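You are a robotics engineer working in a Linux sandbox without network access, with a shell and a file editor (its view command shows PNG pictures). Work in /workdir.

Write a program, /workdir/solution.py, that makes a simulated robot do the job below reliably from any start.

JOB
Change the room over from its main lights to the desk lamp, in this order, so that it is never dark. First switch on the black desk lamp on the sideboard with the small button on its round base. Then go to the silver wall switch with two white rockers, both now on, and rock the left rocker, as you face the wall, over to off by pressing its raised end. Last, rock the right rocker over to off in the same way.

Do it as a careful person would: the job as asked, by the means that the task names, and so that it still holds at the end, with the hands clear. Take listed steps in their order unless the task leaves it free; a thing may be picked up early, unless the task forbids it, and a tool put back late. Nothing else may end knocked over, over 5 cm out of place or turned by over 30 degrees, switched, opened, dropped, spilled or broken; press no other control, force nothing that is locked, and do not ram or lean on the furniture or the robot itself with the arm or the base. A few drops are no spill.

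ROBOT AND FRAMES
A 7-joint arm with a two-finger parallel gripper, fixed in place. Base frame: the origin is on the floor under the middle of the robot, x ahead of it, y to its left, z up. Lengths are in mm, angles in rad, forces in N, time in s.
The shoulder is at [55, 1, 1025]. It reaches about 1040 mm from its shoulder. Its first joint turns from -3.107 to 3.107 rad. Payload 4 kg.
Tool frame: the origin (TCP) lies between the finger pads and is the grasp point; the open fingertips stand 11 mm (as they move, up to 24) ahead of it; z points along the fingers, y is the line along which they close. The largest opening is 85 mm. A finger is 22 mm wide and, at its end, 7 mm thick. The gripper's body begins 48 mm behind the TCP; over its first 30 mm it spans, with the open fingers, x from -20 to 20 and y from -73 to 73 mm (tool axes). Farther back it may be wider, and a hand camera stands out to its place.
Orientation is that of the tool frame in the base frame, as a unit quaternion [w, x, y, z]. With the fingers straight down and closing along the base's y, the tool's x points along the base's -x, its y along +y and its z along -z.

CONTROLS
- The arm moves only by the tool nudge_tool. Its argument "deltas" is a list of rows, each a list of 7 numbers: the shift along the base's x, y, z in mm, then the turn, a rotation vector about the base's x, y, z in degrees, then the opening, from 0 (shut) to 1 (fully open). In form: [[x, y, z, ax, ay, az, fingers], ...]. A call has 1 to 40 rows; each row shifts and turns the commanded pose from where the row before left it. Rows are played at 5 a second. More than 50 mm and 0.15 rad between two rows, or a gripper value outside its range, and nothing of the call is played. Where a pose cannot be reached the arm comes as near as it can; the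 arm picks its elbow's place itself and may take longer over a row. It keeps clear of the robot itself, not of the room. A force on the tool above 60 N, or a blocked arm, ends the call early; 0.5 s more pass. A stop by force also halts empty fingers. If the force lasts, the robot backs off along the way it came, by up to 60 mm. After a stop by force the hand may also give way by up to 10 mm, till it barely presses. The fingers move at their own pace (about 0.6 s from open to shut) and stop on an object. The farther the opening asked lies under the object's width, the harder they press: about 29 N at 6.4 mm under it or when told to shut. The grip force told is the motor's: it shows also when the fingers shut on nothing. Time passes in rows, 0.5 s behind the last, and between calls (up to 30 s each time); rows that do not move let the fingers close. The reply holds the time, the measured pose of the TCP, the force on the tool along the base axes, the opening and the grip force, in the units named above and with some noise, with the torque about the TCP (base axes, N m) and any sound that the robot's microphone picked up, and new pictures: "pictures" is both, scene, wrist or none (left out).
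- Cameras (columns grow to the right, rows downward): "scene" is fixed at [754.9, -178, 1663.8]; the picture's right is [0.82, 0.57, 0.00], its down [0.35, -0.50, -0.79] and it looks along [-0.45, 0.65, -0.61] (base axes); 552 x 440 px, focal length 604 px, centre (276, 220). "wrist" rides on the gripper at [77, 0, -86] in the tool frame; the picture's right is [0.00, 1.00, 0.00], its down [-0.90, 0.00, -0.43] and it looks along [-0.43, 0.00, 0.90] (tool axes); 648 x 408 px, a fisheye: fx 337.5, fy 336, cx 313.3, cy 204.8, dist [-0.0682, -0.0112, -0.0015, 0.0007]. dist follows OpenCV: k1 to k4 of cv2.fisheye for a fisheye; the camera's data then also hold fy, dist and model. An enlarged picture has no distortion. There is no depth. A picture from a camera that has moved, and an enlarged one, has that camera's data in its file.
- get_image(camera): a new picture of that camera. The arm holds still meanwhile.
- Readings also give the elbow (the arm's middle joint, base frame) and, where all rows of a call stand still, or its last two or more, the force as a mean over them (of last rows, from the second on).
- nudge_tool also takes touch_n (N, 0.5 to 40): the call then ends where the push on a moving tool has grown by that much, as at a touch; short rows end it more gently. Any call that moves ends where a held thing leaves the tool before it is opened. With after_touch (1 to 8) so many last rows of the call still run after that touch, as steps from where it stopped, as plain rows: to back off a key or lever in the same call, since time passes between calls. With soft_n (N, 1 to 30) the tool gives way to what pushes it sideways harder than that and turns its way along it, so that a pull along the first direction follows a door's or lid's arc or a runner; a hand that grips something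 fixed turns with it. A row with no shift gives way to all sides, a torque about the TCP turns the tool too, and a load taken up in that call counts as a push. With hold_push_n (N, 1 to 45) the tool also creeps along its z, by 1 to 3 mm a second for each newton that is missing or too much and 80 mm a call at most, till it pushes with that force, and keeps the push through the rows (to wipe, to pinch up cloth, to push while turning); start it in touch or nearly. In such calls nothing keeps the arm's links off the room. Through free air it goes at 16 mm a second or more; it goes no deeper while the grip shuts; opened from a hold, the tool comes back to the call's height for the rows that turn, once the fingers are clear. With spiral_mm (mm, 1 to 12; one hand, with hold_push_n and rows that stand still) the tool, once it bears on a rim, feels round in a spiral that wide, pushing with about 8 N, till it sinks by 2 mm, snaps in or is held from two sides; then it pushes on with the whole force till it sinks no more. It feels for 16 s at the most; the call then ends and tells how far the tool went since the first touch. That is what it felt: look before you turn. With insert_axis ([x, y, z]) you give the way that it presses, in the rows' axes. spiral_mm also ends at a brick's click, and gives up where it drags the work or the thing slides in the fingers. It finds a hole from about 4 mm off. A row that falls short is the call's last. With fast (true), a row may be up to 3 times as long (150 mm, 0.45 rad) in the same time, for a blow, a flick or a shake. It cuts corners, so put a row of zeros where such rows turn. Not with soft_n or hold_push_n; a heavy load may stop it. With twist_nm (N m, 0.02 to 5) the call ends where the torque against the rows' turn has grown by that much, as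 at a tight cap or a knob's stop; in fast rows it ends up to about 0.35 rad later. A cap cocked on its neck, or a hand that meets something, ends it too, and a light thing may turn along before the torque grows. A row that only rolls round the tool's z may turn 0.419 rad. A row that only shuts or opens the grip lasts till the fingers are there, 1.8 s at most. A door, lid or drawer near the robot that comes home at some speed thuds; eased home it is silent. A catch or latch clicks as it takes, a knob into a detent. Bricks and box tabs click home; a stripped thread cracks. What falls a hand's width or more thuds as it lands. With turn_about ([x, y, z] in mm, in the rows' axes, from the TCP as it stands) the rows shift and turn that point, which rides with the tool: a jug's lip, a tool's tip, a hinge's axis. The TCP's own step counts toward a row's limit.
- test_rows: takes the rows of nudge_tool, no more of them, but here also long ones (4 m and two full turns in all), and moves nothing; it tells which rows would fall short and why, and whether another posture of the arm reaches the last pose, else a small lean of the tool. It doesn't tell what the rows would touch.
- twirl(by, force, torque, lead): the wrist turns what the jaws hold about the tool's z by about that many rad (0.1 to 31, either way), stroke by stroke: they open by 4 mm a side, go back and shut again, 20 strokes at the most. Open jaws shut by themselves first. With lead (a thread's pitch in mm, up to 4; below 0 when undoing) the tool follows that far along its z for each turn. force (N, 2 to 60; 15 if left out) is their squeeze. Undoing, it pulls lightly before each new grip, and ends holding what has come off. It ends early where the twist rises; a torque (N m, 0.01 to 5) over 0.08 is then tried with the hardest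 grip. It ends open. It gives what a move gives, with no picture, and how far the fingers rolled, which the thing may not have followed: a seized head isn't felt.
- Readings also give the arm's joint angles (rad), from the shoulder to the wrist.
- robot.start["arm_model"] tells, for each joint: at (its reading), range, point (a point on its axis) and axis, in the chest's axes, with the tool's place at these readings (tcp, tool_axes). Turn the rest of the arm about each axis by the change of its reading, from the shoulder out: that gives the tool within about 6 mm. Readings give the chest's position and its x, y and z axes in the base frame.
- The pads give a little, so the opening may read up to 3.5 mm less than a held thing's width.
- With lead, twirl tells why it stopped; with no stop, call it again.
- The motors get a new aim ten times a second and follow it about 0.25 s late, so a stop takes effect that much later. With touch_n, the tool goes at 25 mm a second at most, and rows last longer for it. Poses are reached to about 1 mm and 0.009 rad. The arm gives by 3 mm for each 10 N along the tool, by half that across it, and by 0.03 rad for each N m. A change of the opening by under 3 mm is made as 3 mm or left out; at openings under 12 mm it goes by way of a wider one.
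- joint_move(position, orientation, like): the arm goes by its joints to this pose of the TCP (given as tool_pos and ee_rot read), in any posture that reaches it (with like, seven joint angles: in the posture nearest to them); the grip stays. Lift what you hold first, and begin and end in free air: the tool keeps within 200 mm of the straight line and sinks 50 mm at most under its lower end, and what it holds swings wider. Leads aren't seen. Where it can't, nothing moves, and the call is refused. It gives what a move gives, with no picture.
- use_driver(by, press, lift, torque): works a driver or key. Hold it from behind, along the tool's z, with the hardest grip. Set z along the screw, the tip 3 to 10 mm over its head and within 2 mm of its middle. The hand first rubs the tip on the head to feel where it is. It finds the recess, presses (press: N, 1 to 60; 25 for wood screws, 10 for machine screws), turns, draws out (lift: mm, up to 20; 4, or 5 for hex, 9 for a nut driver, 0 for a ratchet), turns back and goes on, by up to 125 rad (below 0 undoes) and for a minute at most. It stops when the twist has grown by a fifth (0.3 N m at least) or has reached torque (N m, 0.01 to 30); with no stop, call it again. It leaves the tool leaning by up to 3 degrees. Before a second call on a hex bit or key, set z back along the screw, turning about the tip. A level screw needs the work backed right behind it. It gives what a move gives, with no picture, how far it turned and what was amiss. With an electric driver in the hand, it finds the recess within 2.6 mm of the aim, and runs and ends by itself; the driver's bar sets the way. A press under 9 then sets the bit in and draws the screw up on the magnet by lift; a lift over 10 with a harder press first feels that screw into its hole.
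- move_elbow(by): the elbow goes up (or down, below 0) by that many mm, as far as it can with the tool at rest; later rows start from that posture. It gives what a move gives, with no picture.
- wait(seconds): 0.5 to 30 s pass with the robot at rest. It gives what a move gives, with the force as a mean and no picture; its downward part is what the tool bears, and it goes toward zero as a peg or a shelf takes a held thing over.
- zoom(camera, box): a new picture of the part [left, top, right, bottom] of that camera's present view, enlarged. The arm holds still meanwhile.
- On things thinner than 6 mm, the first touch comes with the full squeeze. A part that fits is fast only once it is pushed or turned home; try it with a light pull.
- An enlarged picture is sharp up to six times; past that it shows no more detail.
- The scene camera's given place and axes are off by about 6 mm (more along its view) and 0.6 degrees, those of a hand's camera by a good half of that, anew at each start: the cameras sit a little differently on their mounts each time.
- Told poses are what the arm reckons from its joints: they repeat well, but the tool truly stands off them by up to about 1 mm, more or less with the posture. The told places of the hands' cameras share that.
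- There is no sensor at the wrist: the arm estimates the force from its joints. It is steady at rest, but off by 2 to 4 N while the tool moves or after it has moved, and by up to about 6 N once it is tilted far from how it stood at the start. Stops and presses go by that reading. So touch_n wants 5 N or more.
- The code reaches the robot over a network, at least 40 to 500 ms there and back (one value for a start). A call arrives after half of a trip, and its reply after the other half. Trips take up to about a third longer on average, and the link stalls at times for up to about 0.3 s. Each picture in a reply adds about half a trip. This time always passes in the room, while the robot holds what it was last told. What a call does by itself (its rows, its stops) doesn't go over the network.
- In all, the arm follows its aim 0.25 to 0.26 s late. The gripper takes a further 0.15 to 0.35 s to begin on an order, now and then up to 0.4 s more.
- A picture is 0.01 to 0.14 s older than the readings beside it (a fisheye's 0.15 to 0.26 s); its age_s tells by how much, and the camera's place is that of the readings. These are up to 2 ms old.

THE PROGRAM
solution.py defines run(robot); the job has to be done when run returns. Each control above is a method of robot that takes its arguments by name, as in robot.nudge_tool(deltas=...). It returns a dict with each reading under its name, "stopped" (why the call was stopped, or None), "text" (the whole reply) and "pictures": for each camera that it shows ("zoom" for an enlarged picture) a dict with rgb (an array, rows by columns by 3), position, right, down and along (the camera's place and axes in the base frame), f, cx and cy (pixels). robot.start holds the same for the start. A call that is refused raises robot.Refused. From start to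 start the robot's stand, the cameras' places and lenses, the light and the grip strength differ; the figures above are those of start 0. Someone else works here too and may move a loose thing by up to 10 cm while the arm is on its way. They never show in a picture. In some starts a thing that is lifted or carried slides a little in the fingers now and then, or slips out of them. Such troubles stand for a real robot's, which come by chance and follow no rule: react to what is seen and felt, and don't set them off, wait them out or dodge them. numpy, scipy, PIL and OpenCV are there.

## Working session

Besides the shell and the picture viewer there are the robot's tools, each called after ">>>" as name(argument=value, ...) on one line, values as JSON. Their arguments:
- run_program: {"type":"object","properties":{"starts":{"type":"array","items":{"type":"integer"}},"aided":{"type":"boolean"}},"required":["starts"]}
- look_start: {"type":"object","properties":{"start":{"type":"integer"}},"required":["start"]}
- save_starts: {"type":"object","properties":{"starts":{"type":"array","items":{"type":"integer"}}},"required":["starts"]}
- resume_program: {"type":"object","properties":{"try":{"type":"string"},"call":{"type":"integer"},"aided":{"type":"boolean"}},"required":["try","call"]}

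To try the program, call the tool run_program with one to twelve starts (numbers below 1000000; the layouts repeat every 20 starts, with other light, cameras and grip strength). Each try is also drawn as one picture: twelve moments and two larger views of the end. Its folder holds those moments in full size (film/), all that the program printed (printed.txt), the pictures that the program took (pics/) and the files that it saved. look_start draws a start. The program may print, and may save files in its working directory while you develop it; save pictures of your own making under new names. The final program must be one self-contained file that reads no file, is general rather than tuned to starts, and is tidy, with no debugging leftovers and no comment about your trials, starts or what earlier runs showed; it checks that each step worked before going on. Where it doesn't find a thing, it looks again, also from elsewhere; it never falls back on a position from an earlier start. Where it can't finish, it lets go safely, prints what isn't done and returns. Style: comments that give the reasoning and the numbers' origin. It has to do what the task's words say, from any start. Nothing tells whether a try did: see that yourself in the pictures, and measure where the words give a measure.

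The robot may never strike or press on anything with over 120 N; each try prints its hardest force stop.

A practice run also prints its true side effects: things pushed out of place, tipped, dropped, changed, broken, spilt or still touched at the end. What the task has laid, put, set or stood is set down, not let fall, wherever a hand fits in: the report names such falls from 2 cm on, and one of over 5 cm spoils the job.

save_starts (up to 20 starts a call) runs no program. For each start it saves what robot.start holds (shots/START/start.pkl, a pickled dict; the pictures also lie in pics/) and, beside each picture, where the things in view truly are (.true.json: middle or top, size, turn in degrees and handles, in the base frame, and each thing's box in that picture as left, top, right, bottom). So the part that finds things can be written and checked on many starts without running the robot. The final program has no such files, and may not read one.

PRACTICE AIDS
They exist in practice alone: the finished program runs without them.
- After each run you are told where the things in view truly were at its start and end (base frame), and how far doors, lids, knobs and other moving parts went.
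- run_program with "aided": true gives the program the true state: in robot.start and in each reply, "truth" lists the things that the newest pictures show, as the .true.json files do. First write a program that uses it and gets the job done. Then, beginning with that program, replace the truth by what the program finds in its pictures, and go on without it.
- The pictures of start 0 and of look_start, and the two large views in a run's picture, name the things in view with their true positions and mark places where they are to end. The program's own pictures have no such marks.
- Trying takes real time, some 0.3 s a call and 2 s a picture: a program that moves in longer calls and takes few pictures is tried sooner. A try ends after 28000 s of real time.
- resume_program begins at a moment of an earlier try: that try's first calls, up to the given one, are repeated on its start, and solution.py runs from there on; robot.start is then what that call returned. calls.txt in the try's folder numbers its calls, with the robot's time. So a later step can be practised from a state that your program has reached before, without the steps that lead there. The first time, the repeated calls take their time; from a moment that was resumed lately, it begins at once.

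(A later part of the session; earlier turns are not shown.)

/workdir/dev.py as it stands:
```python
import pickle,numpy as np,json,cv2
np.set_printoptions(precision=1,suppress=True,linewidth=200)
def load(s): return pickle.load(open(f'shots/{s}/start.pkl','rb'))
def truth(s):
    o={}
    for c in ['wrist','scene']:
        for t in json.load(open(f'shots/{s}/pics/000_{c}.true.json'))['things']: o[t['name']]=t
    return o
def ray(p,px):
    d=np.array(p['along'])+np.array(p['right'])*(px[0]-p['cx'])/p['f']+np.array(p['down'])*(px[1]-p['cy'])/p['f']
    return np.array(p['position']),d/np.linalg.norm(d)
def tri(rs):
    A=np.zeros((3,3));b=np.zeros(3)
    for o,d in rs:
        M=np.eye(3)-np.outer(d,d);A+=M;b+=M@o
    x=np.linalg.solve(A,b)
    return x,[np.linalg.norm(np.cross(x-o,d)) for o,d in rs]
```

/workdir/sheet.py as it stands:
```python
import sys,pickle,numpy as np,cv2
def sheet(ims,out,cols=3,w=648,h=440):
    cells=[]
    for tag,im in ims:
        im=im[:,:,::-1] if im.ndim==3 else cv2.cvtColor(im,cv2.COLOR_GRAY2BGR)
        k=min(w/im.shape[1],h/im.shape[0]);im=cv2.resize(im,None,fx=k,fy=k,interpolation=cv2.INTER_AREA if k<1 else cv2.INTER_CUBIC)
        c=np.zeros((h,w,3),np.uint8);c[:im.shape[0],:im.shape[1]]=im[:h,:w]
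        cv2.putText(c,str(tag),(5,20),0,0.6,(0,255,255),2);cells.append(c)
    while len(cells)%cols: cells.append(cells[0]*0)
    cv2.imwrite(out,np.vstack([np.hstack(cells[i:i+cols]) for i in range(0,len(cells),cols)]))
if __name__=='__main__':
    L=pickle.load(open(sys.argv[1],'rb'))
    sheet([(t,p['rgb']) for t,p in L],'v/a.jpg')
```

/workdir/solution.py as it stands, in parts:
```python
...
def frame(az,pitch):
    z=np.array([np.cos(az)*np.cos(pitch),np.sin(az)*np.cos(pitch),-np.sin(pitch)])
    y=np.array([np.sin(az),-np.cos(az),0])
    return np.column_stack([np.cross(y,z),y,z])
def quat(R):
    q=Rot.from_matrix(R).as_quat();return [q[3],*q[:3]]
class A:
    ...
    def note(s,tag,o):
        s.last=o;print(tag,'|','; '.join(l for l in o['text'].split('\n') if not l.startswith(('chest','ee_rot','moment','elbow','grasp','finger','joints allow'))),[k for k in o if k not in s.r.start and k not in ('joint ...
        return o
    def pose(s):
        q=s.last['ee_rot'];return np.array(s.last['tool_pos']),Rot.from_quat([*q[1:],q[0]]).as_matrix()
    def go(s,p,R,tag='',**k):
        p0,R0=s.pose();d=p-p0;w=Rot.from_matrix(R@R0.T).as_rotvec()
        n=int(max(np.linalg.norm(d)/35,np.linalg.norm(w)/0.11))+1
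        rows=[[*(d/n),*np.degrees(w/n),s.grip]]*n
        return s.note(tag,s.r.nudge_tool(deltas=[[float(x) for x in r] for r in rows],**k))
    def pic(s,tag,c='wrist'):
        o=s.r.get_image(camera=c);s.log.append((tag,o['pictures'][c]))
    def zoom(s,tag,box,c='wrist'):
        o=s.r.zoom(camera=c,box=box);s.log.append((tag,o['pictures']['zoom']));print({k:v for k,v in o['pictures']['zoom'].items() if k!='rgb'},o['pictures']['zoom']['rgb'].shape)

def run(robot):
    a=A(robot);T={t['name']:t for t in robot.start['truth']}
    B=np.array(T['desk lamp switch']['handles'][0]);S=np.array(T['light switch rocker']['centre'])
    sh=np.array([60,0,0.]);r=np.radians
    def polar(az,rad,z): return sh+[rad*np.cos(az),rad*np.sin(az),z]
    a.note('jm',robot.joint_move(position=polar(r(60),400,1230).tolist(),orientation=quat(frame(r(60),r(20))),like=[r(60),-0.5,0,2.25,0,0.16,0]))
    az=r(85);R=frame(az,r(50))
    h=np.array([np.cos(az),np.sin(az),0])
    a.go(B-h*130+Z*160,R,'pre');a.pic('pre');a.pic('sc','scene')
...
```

View /workdir/v/a.jpg

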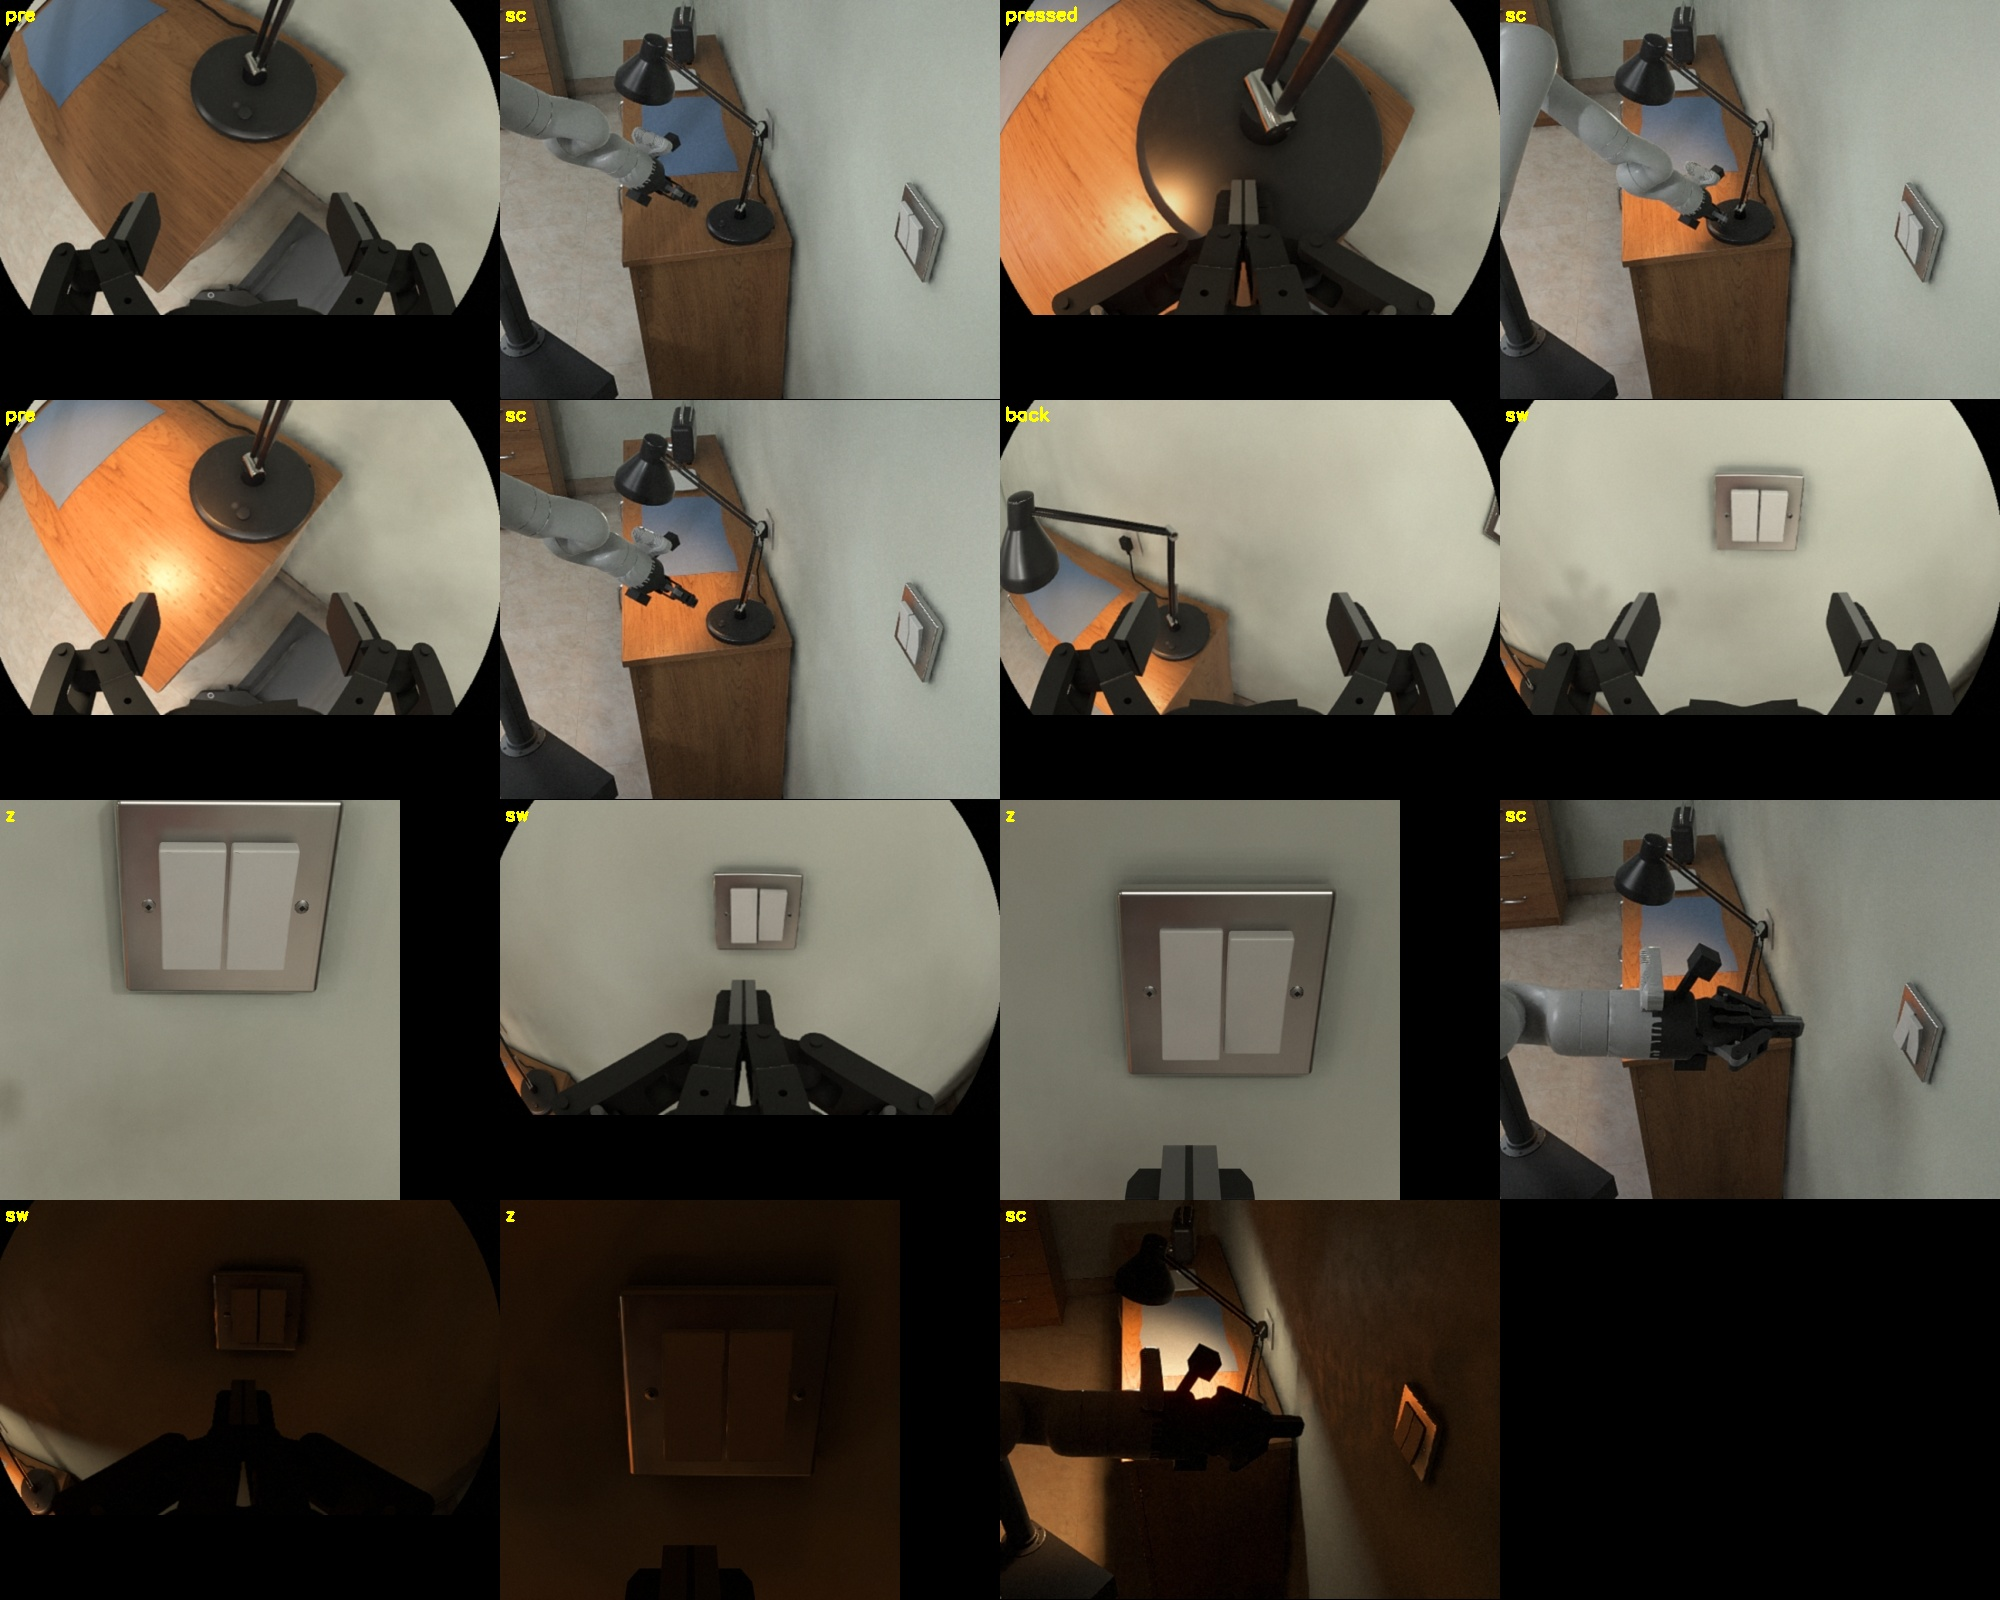

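```bash
cd /workdir; python3 -c "
from dev import *
from scipy.spatial.transform import Rotation as Rot
import sheet
np.set_printoptions(precision=3)
ims=[]
for s in range(20):
    d=load(s);p=d['pictures']['wrist'];q=d['ee_rot'];R=Rot.from_quat([*q[1:],q[0]]).as_matrix()
    print(s,R.T@(p['position']-d['tool_pos']),R.T@p['along'],R.T@p['right'],p['f'],p['fy'],p['cx'],p['cy'],p['dist'],d['finger_gap'])
    im=p['rgb'].copy()
    K=np.array([[p['f'],0,p['cx']],[0,p['fy'],p['cy']],[0,0,1]])
    C=np.array([p['right'],p['down'],p['along']])
    P=np.array([[x,y,11] for x in(-11,11) for y in (-42.6,42.6,-49.6,49.6)])@R.T+d['tool_pos']
    uv=cv2.fisheye.projectPoints(((P-p['position'])@C.T)[None],np.zeros(3),np.zeros(3),K,p['dist'])[0][0]
    im=cv2.resize(im,None,fx=3,fy=3,interpolation=cv2.INTER_CUBIC)
    for u in uv: cv2.circle(im,tuple(np.round(u*3+1).astype(int).tolist()),3,(255,0,0),-1)
    ims.append((s,np.hstack([im[3*225:3*335,3*135:3*225],im[3*225:3*335,3*405:3*495]])))
sheet.sheet(ims,'v/a.jpg',cols=4,w=480,h=295)
"
```

```text
0 [ 76.427  -0.681 -86.054] [-0.428 -0.001  0.904] [-0.002  1.     0.001] 337.5 336.0 313.3 204.8 [-0.068 -0.011 -0.002  0.001] 85.2
1 [ 77.327  -0.655 -86.055] [-0.429  0.001  0.903] [ 0.001  1.    -0.   ] 337.5 336.0 313.3 204.8 [-0.068 -0.011 -0.002  0.001] 85.3
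2 [ 76.2  -1.  -85.8] [-0.43   0.001  0.903] [ 0.001  1.    -0.001] 337.5 336.0 313.3 204.8 [-0.068 -0.011 -0.002  0.001] 85.2
3 [ 77.701  -0.173 -85.801] [-0.43  -0.     0.903] [-0.  1.  0.] 337.5 336.0 313.3 204.8 [-0.068 -0.011 -0.002  0.001] 85.1
4 [ 76.029   0.033 -85.652] [-0.43  -0.     0.903] [-0.  1.  0.] 337.5 336.0 313.3 204.8 [-0.068 -0.011 -0.002  0.001] 85.0
5 [ 76.707   0.94  -85.8  ] [-0.43  -0.001  0.903] [-0.     1.     0.001] 337.5 336.0 313.3 204.8 [-0.068 -0.011 -0.002  0.001] 85.1
6 [ 76.     0.22 -86.  ] [-0.431 -0.001  0.902] [-0.001  1.     0.   ] 337.5 336.0 313.3 204.8 [-0.068 -0.011 -0.002  0.001] 85.2
7 [ 75.8    -0.129 -85.7  ] [-0.429 -0.001  0.903] [0.    1.    0.001] 337.5 336.0 313.3 204.8 [-0.068 -0.011 -0.002  0.001] 85.3
8 [ 77.328   0.7   -86.055] [-0.43   0.001  0.903] [ 0.002  1.    -0.001] 337.5 336.0 313.3 204.8 [-0.068 -0.011 -0.002  0.001] 85.0
9 [ 76.1   0.2 -85.6] [-0.431  0.001  0.902] [-0.001  1.    -0.001] 337.5 336.0 313.3 204.8 [-0.068 -0.011 -0.002  0.001] 85.0
10 [ 76.5  -1.1 -85.8] [-0.43  -0.001  0.903] [-0.001  1.     0.001] 337.5 336.0 313.3 204.8 [-0.068 -0.011 -0.002  0.001] 85.2
11 [ 76.5  -0.7 -86.2] [-0.43  -0.001  0.903] [-0.     1.     0.001] 337.5 336.0 313.3 204.8 [-0.068 -0.011 -0.002  0.001] 85.1
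12 [ 76.1  -0.2 -85.7] [-0.431  0.     0.902] [0.001 1.    0.   ] 337.5 336.0 313.3 204.8 [-0.068 -0.011 -0.002  0.001] 85.1
13 [ 76.9    -0.742 -85.598] [-0.429 -0.001  0.903] [-0.002  1.    -0.   ] 337.5 336.0 313.3 204.8 [-0.068 -0.011 -0.002  0.001] 85.1
14 [ 77.527  -0.31  -86.155] [-0.43   0.001  0.903] [ 0.     1.    -0.001] 337.5 336.0 313.3 204.8 [-0.068 -0.011 -0.002  0.001] 85.2
15 [ 76.399  -0.581 -85.901] [-0.431  0.002  0.902] [ 0.002  1.    -0.001] 337.5 336.0 313.3 204.8 [-0.068 -0.011 -0.002  0.001] 85.0
16 [ 77.296   1.066 -85.904] [-0.429  0.002  0.903] [-0.     1.    -0.002] 337.5 336.0 313.3 204.8 [-0.068 -0.011 -0.002  0.001] 85.1
17 [ 78.    0.1 -85.8] [-0.43   0.     0.903] [0.001 1.    0.001] 337.5 336.0 313.3 204.8 [-0.068 -0.011 -0.002  0.001] 85.3
18 [ 77.196   0.791 -86.001] [-0.43  -0.001  0.903] [-0.     1.     0.001] 337.5 336.0 313.3 204.8 [-0.068 -0.011 -0.002  0.001] 85.1
19 [ 77.3     0.929 -85.702] [-0.43   0.001  0.903] [-0.     1.    -0.001] 337.5 336.0 313.3 204.8 [-0.068 -0.011 -0.002  0.001] 85.1
```

View /workdir/v/a.jpg

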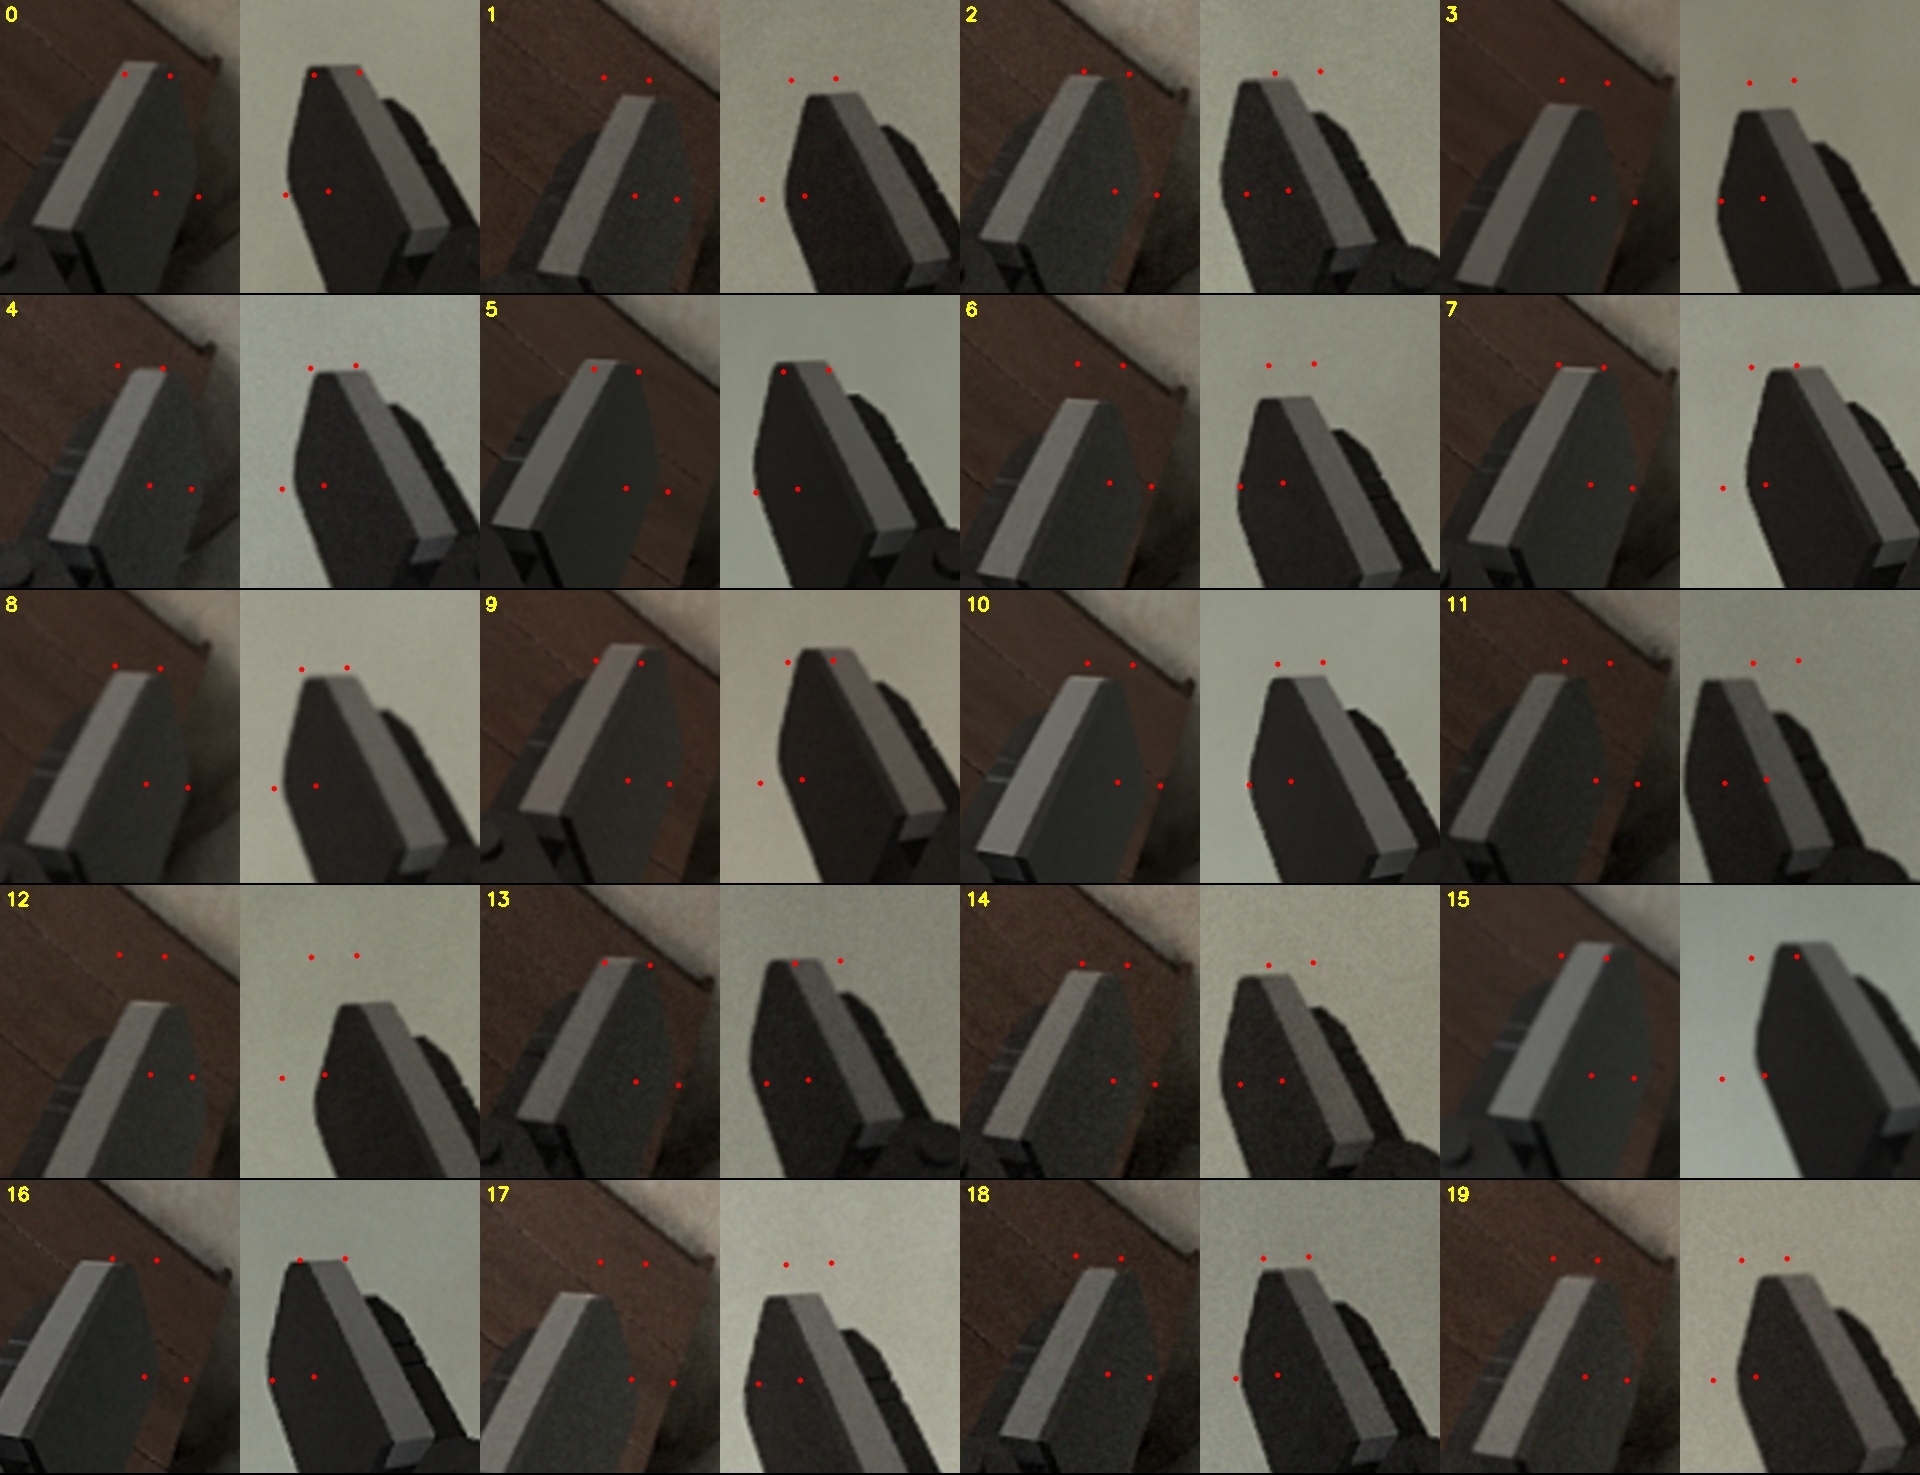

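```bash
cd /workdir; python3 - <<'E'
s=open('solution.py').read()
s=s[:s.index("def run(robot)")]
s=s.replace("print({k:v for k,v in o['pictures']['zoom'].items() if k!='rgb'},o['pictures']['zoom']['rgb'].shape)","pass")
s=s.replace("s.log.append((tag,o['pictures'][c]))","s.log.append((tag,dict(o['pictures'][c],tool=s.pose())))").replace("s.log.append((tag,o['pictures']['zoom']))","s.log.append((tag,dict(o['pictures']['zoom'],tool=s.pose())))")
s+='''
import cv2
def proj(p,P):
    C=np.array([p['right'],p['down'],p['along']]);K=np.array([[p['f'],0,p['cx']],[0,p['fy'],p['cy']],[0,0,1]])
    return cv2.fisheye.projectPoints(((np.atleast_2d(P)-p['position'])@C.T)[None],np.zeros(3),np.zeros(3),K,np.array(p['dist']))[0][0]
def run(robot):
    a=A(robot);T={t['name']:t for t in robot.start['truth']}
    S=np.array(T['light switch rocker']['centre'])
    B=S+[-498.5,279.5,-418]
    w=np.array([.7071,.7071,0]);u=np.array([.7071,-.7071,0])
    M=S+u*13.5
    sh=np.array([60,0,0.]);r=np.radians
    def polar(az,rad,z): return sh+[rad*np.cos(az),rad*np.sin(az),z]
    def both(tag,P,rad,wide=True):
        a.pic(tag);p=a.log[-1][1];c=proj(p,P)[0];k=rad*p['f']/np.linalg.norm(P-p['position'])
        box=[int(max(c[0]-k,0)),int(max(c[1]-k,0)),int(min(c[0]+k,648)),int(min(c[1]+k,408))]
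        if box[2]-box[0]>20 and box[3]-box[1]>20: a.zoom(tag+'z',box)
    sc=robot.start['pictures']['scene'];q=sc['position']+sc['along']*(1025-sc['position'][2])/sc['along'][2]-sh
    az0=np.arctan2(q[1],q[0]);print('az0',np.degrees(az0))
    a.grip=0
    a.note('shut',robot.nudge_tool(deltas=[[0,0,0,0,0,0,0]]))
    a.note('jm',robot.joint_move(position=polar(az0,350,1305).tolist(),orientation=quat(frame(az0,r(10))),like=[az0,-0.65,0,2.3,0,0.1,0]))
    both('sw0',M,80)
    a.zoom('tip',[268,200,358,290])
    a.go(polar(az0,370,1200),frame(az0,r(40)),'l0');a.pic('l0')
    az=az0+r(35)
    a.go(polar(az,370,1200),frame(az,r(40)),'l1');C=B+[25,43,-5];both('l1',C,110)
    az=r(88);R=frame(az,r(50));h=np.array([np.cos(az),np.sin(az),0]);side=np.cross(h,Z)
    tip=R@[-11,0,24]
    a.go(B-tip-h*150+Z*130+side*60,R,'A');both('A',C,100)
    a.go(B-tip-h*50+Z*40,R,'B');both('B',B+h*12,45);a.pic('sc0','scene')
    a.go(B-tip+Z*12,R,'over')
    o=a.note('touch',robot.nudge_tool(deltas=[[0,0,-1,0,0,0,0]]*24+[[0,0,6,0,0,0,0]]*2,touch_n=8,after_touch=2))
    a.go(B-tip-h*50+Z*40,R,'B');a.pic('B1');a.pic('sc1','scene')
    a.go(B-tip-h*150+Z*130+side*60,R,'A');a.pic('A1')
    a.go(polar(r(70),370,1200),frame(r(70),r(40)),'back')
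    az=np.arctan2(M[1],M[0]-60)
    a.go(polar(az,350,1305),frame(az,r(10)),'sw1');both('sw1',M,80)
    R=frame(r(45),r(10));tip=R@[11,0,24]
    for k in (-1,1):
        a.go(M-w*110+Z*20+u*k*60-tip,R,'n');both(f'n{k}',M,65)
    a.go(M-w*110+Z*20-tip,R,'n');both('n0',M,65)
    for k in (-1,1):
        P=M+u*16.5*k+Z*20
        a.go(P-w*20-tip,R,'near')
        o=a.note('touch',robot.nudge_tool(deltas=[[.7071,.7071,0,0,0,0,0]]*30+[[-5,-5,0,0,0,0,0]]*2,touch_n=8,after_touch=2))
        a.go(M-w*110+Z*20-tip,R,'n');both(f'after{k}',M,65)
    pickle.dump((a.log,B,M),open('log.pkl','wb'))
'''
open('solution.py','w').write(s)
E
```

```text
(no output)
```

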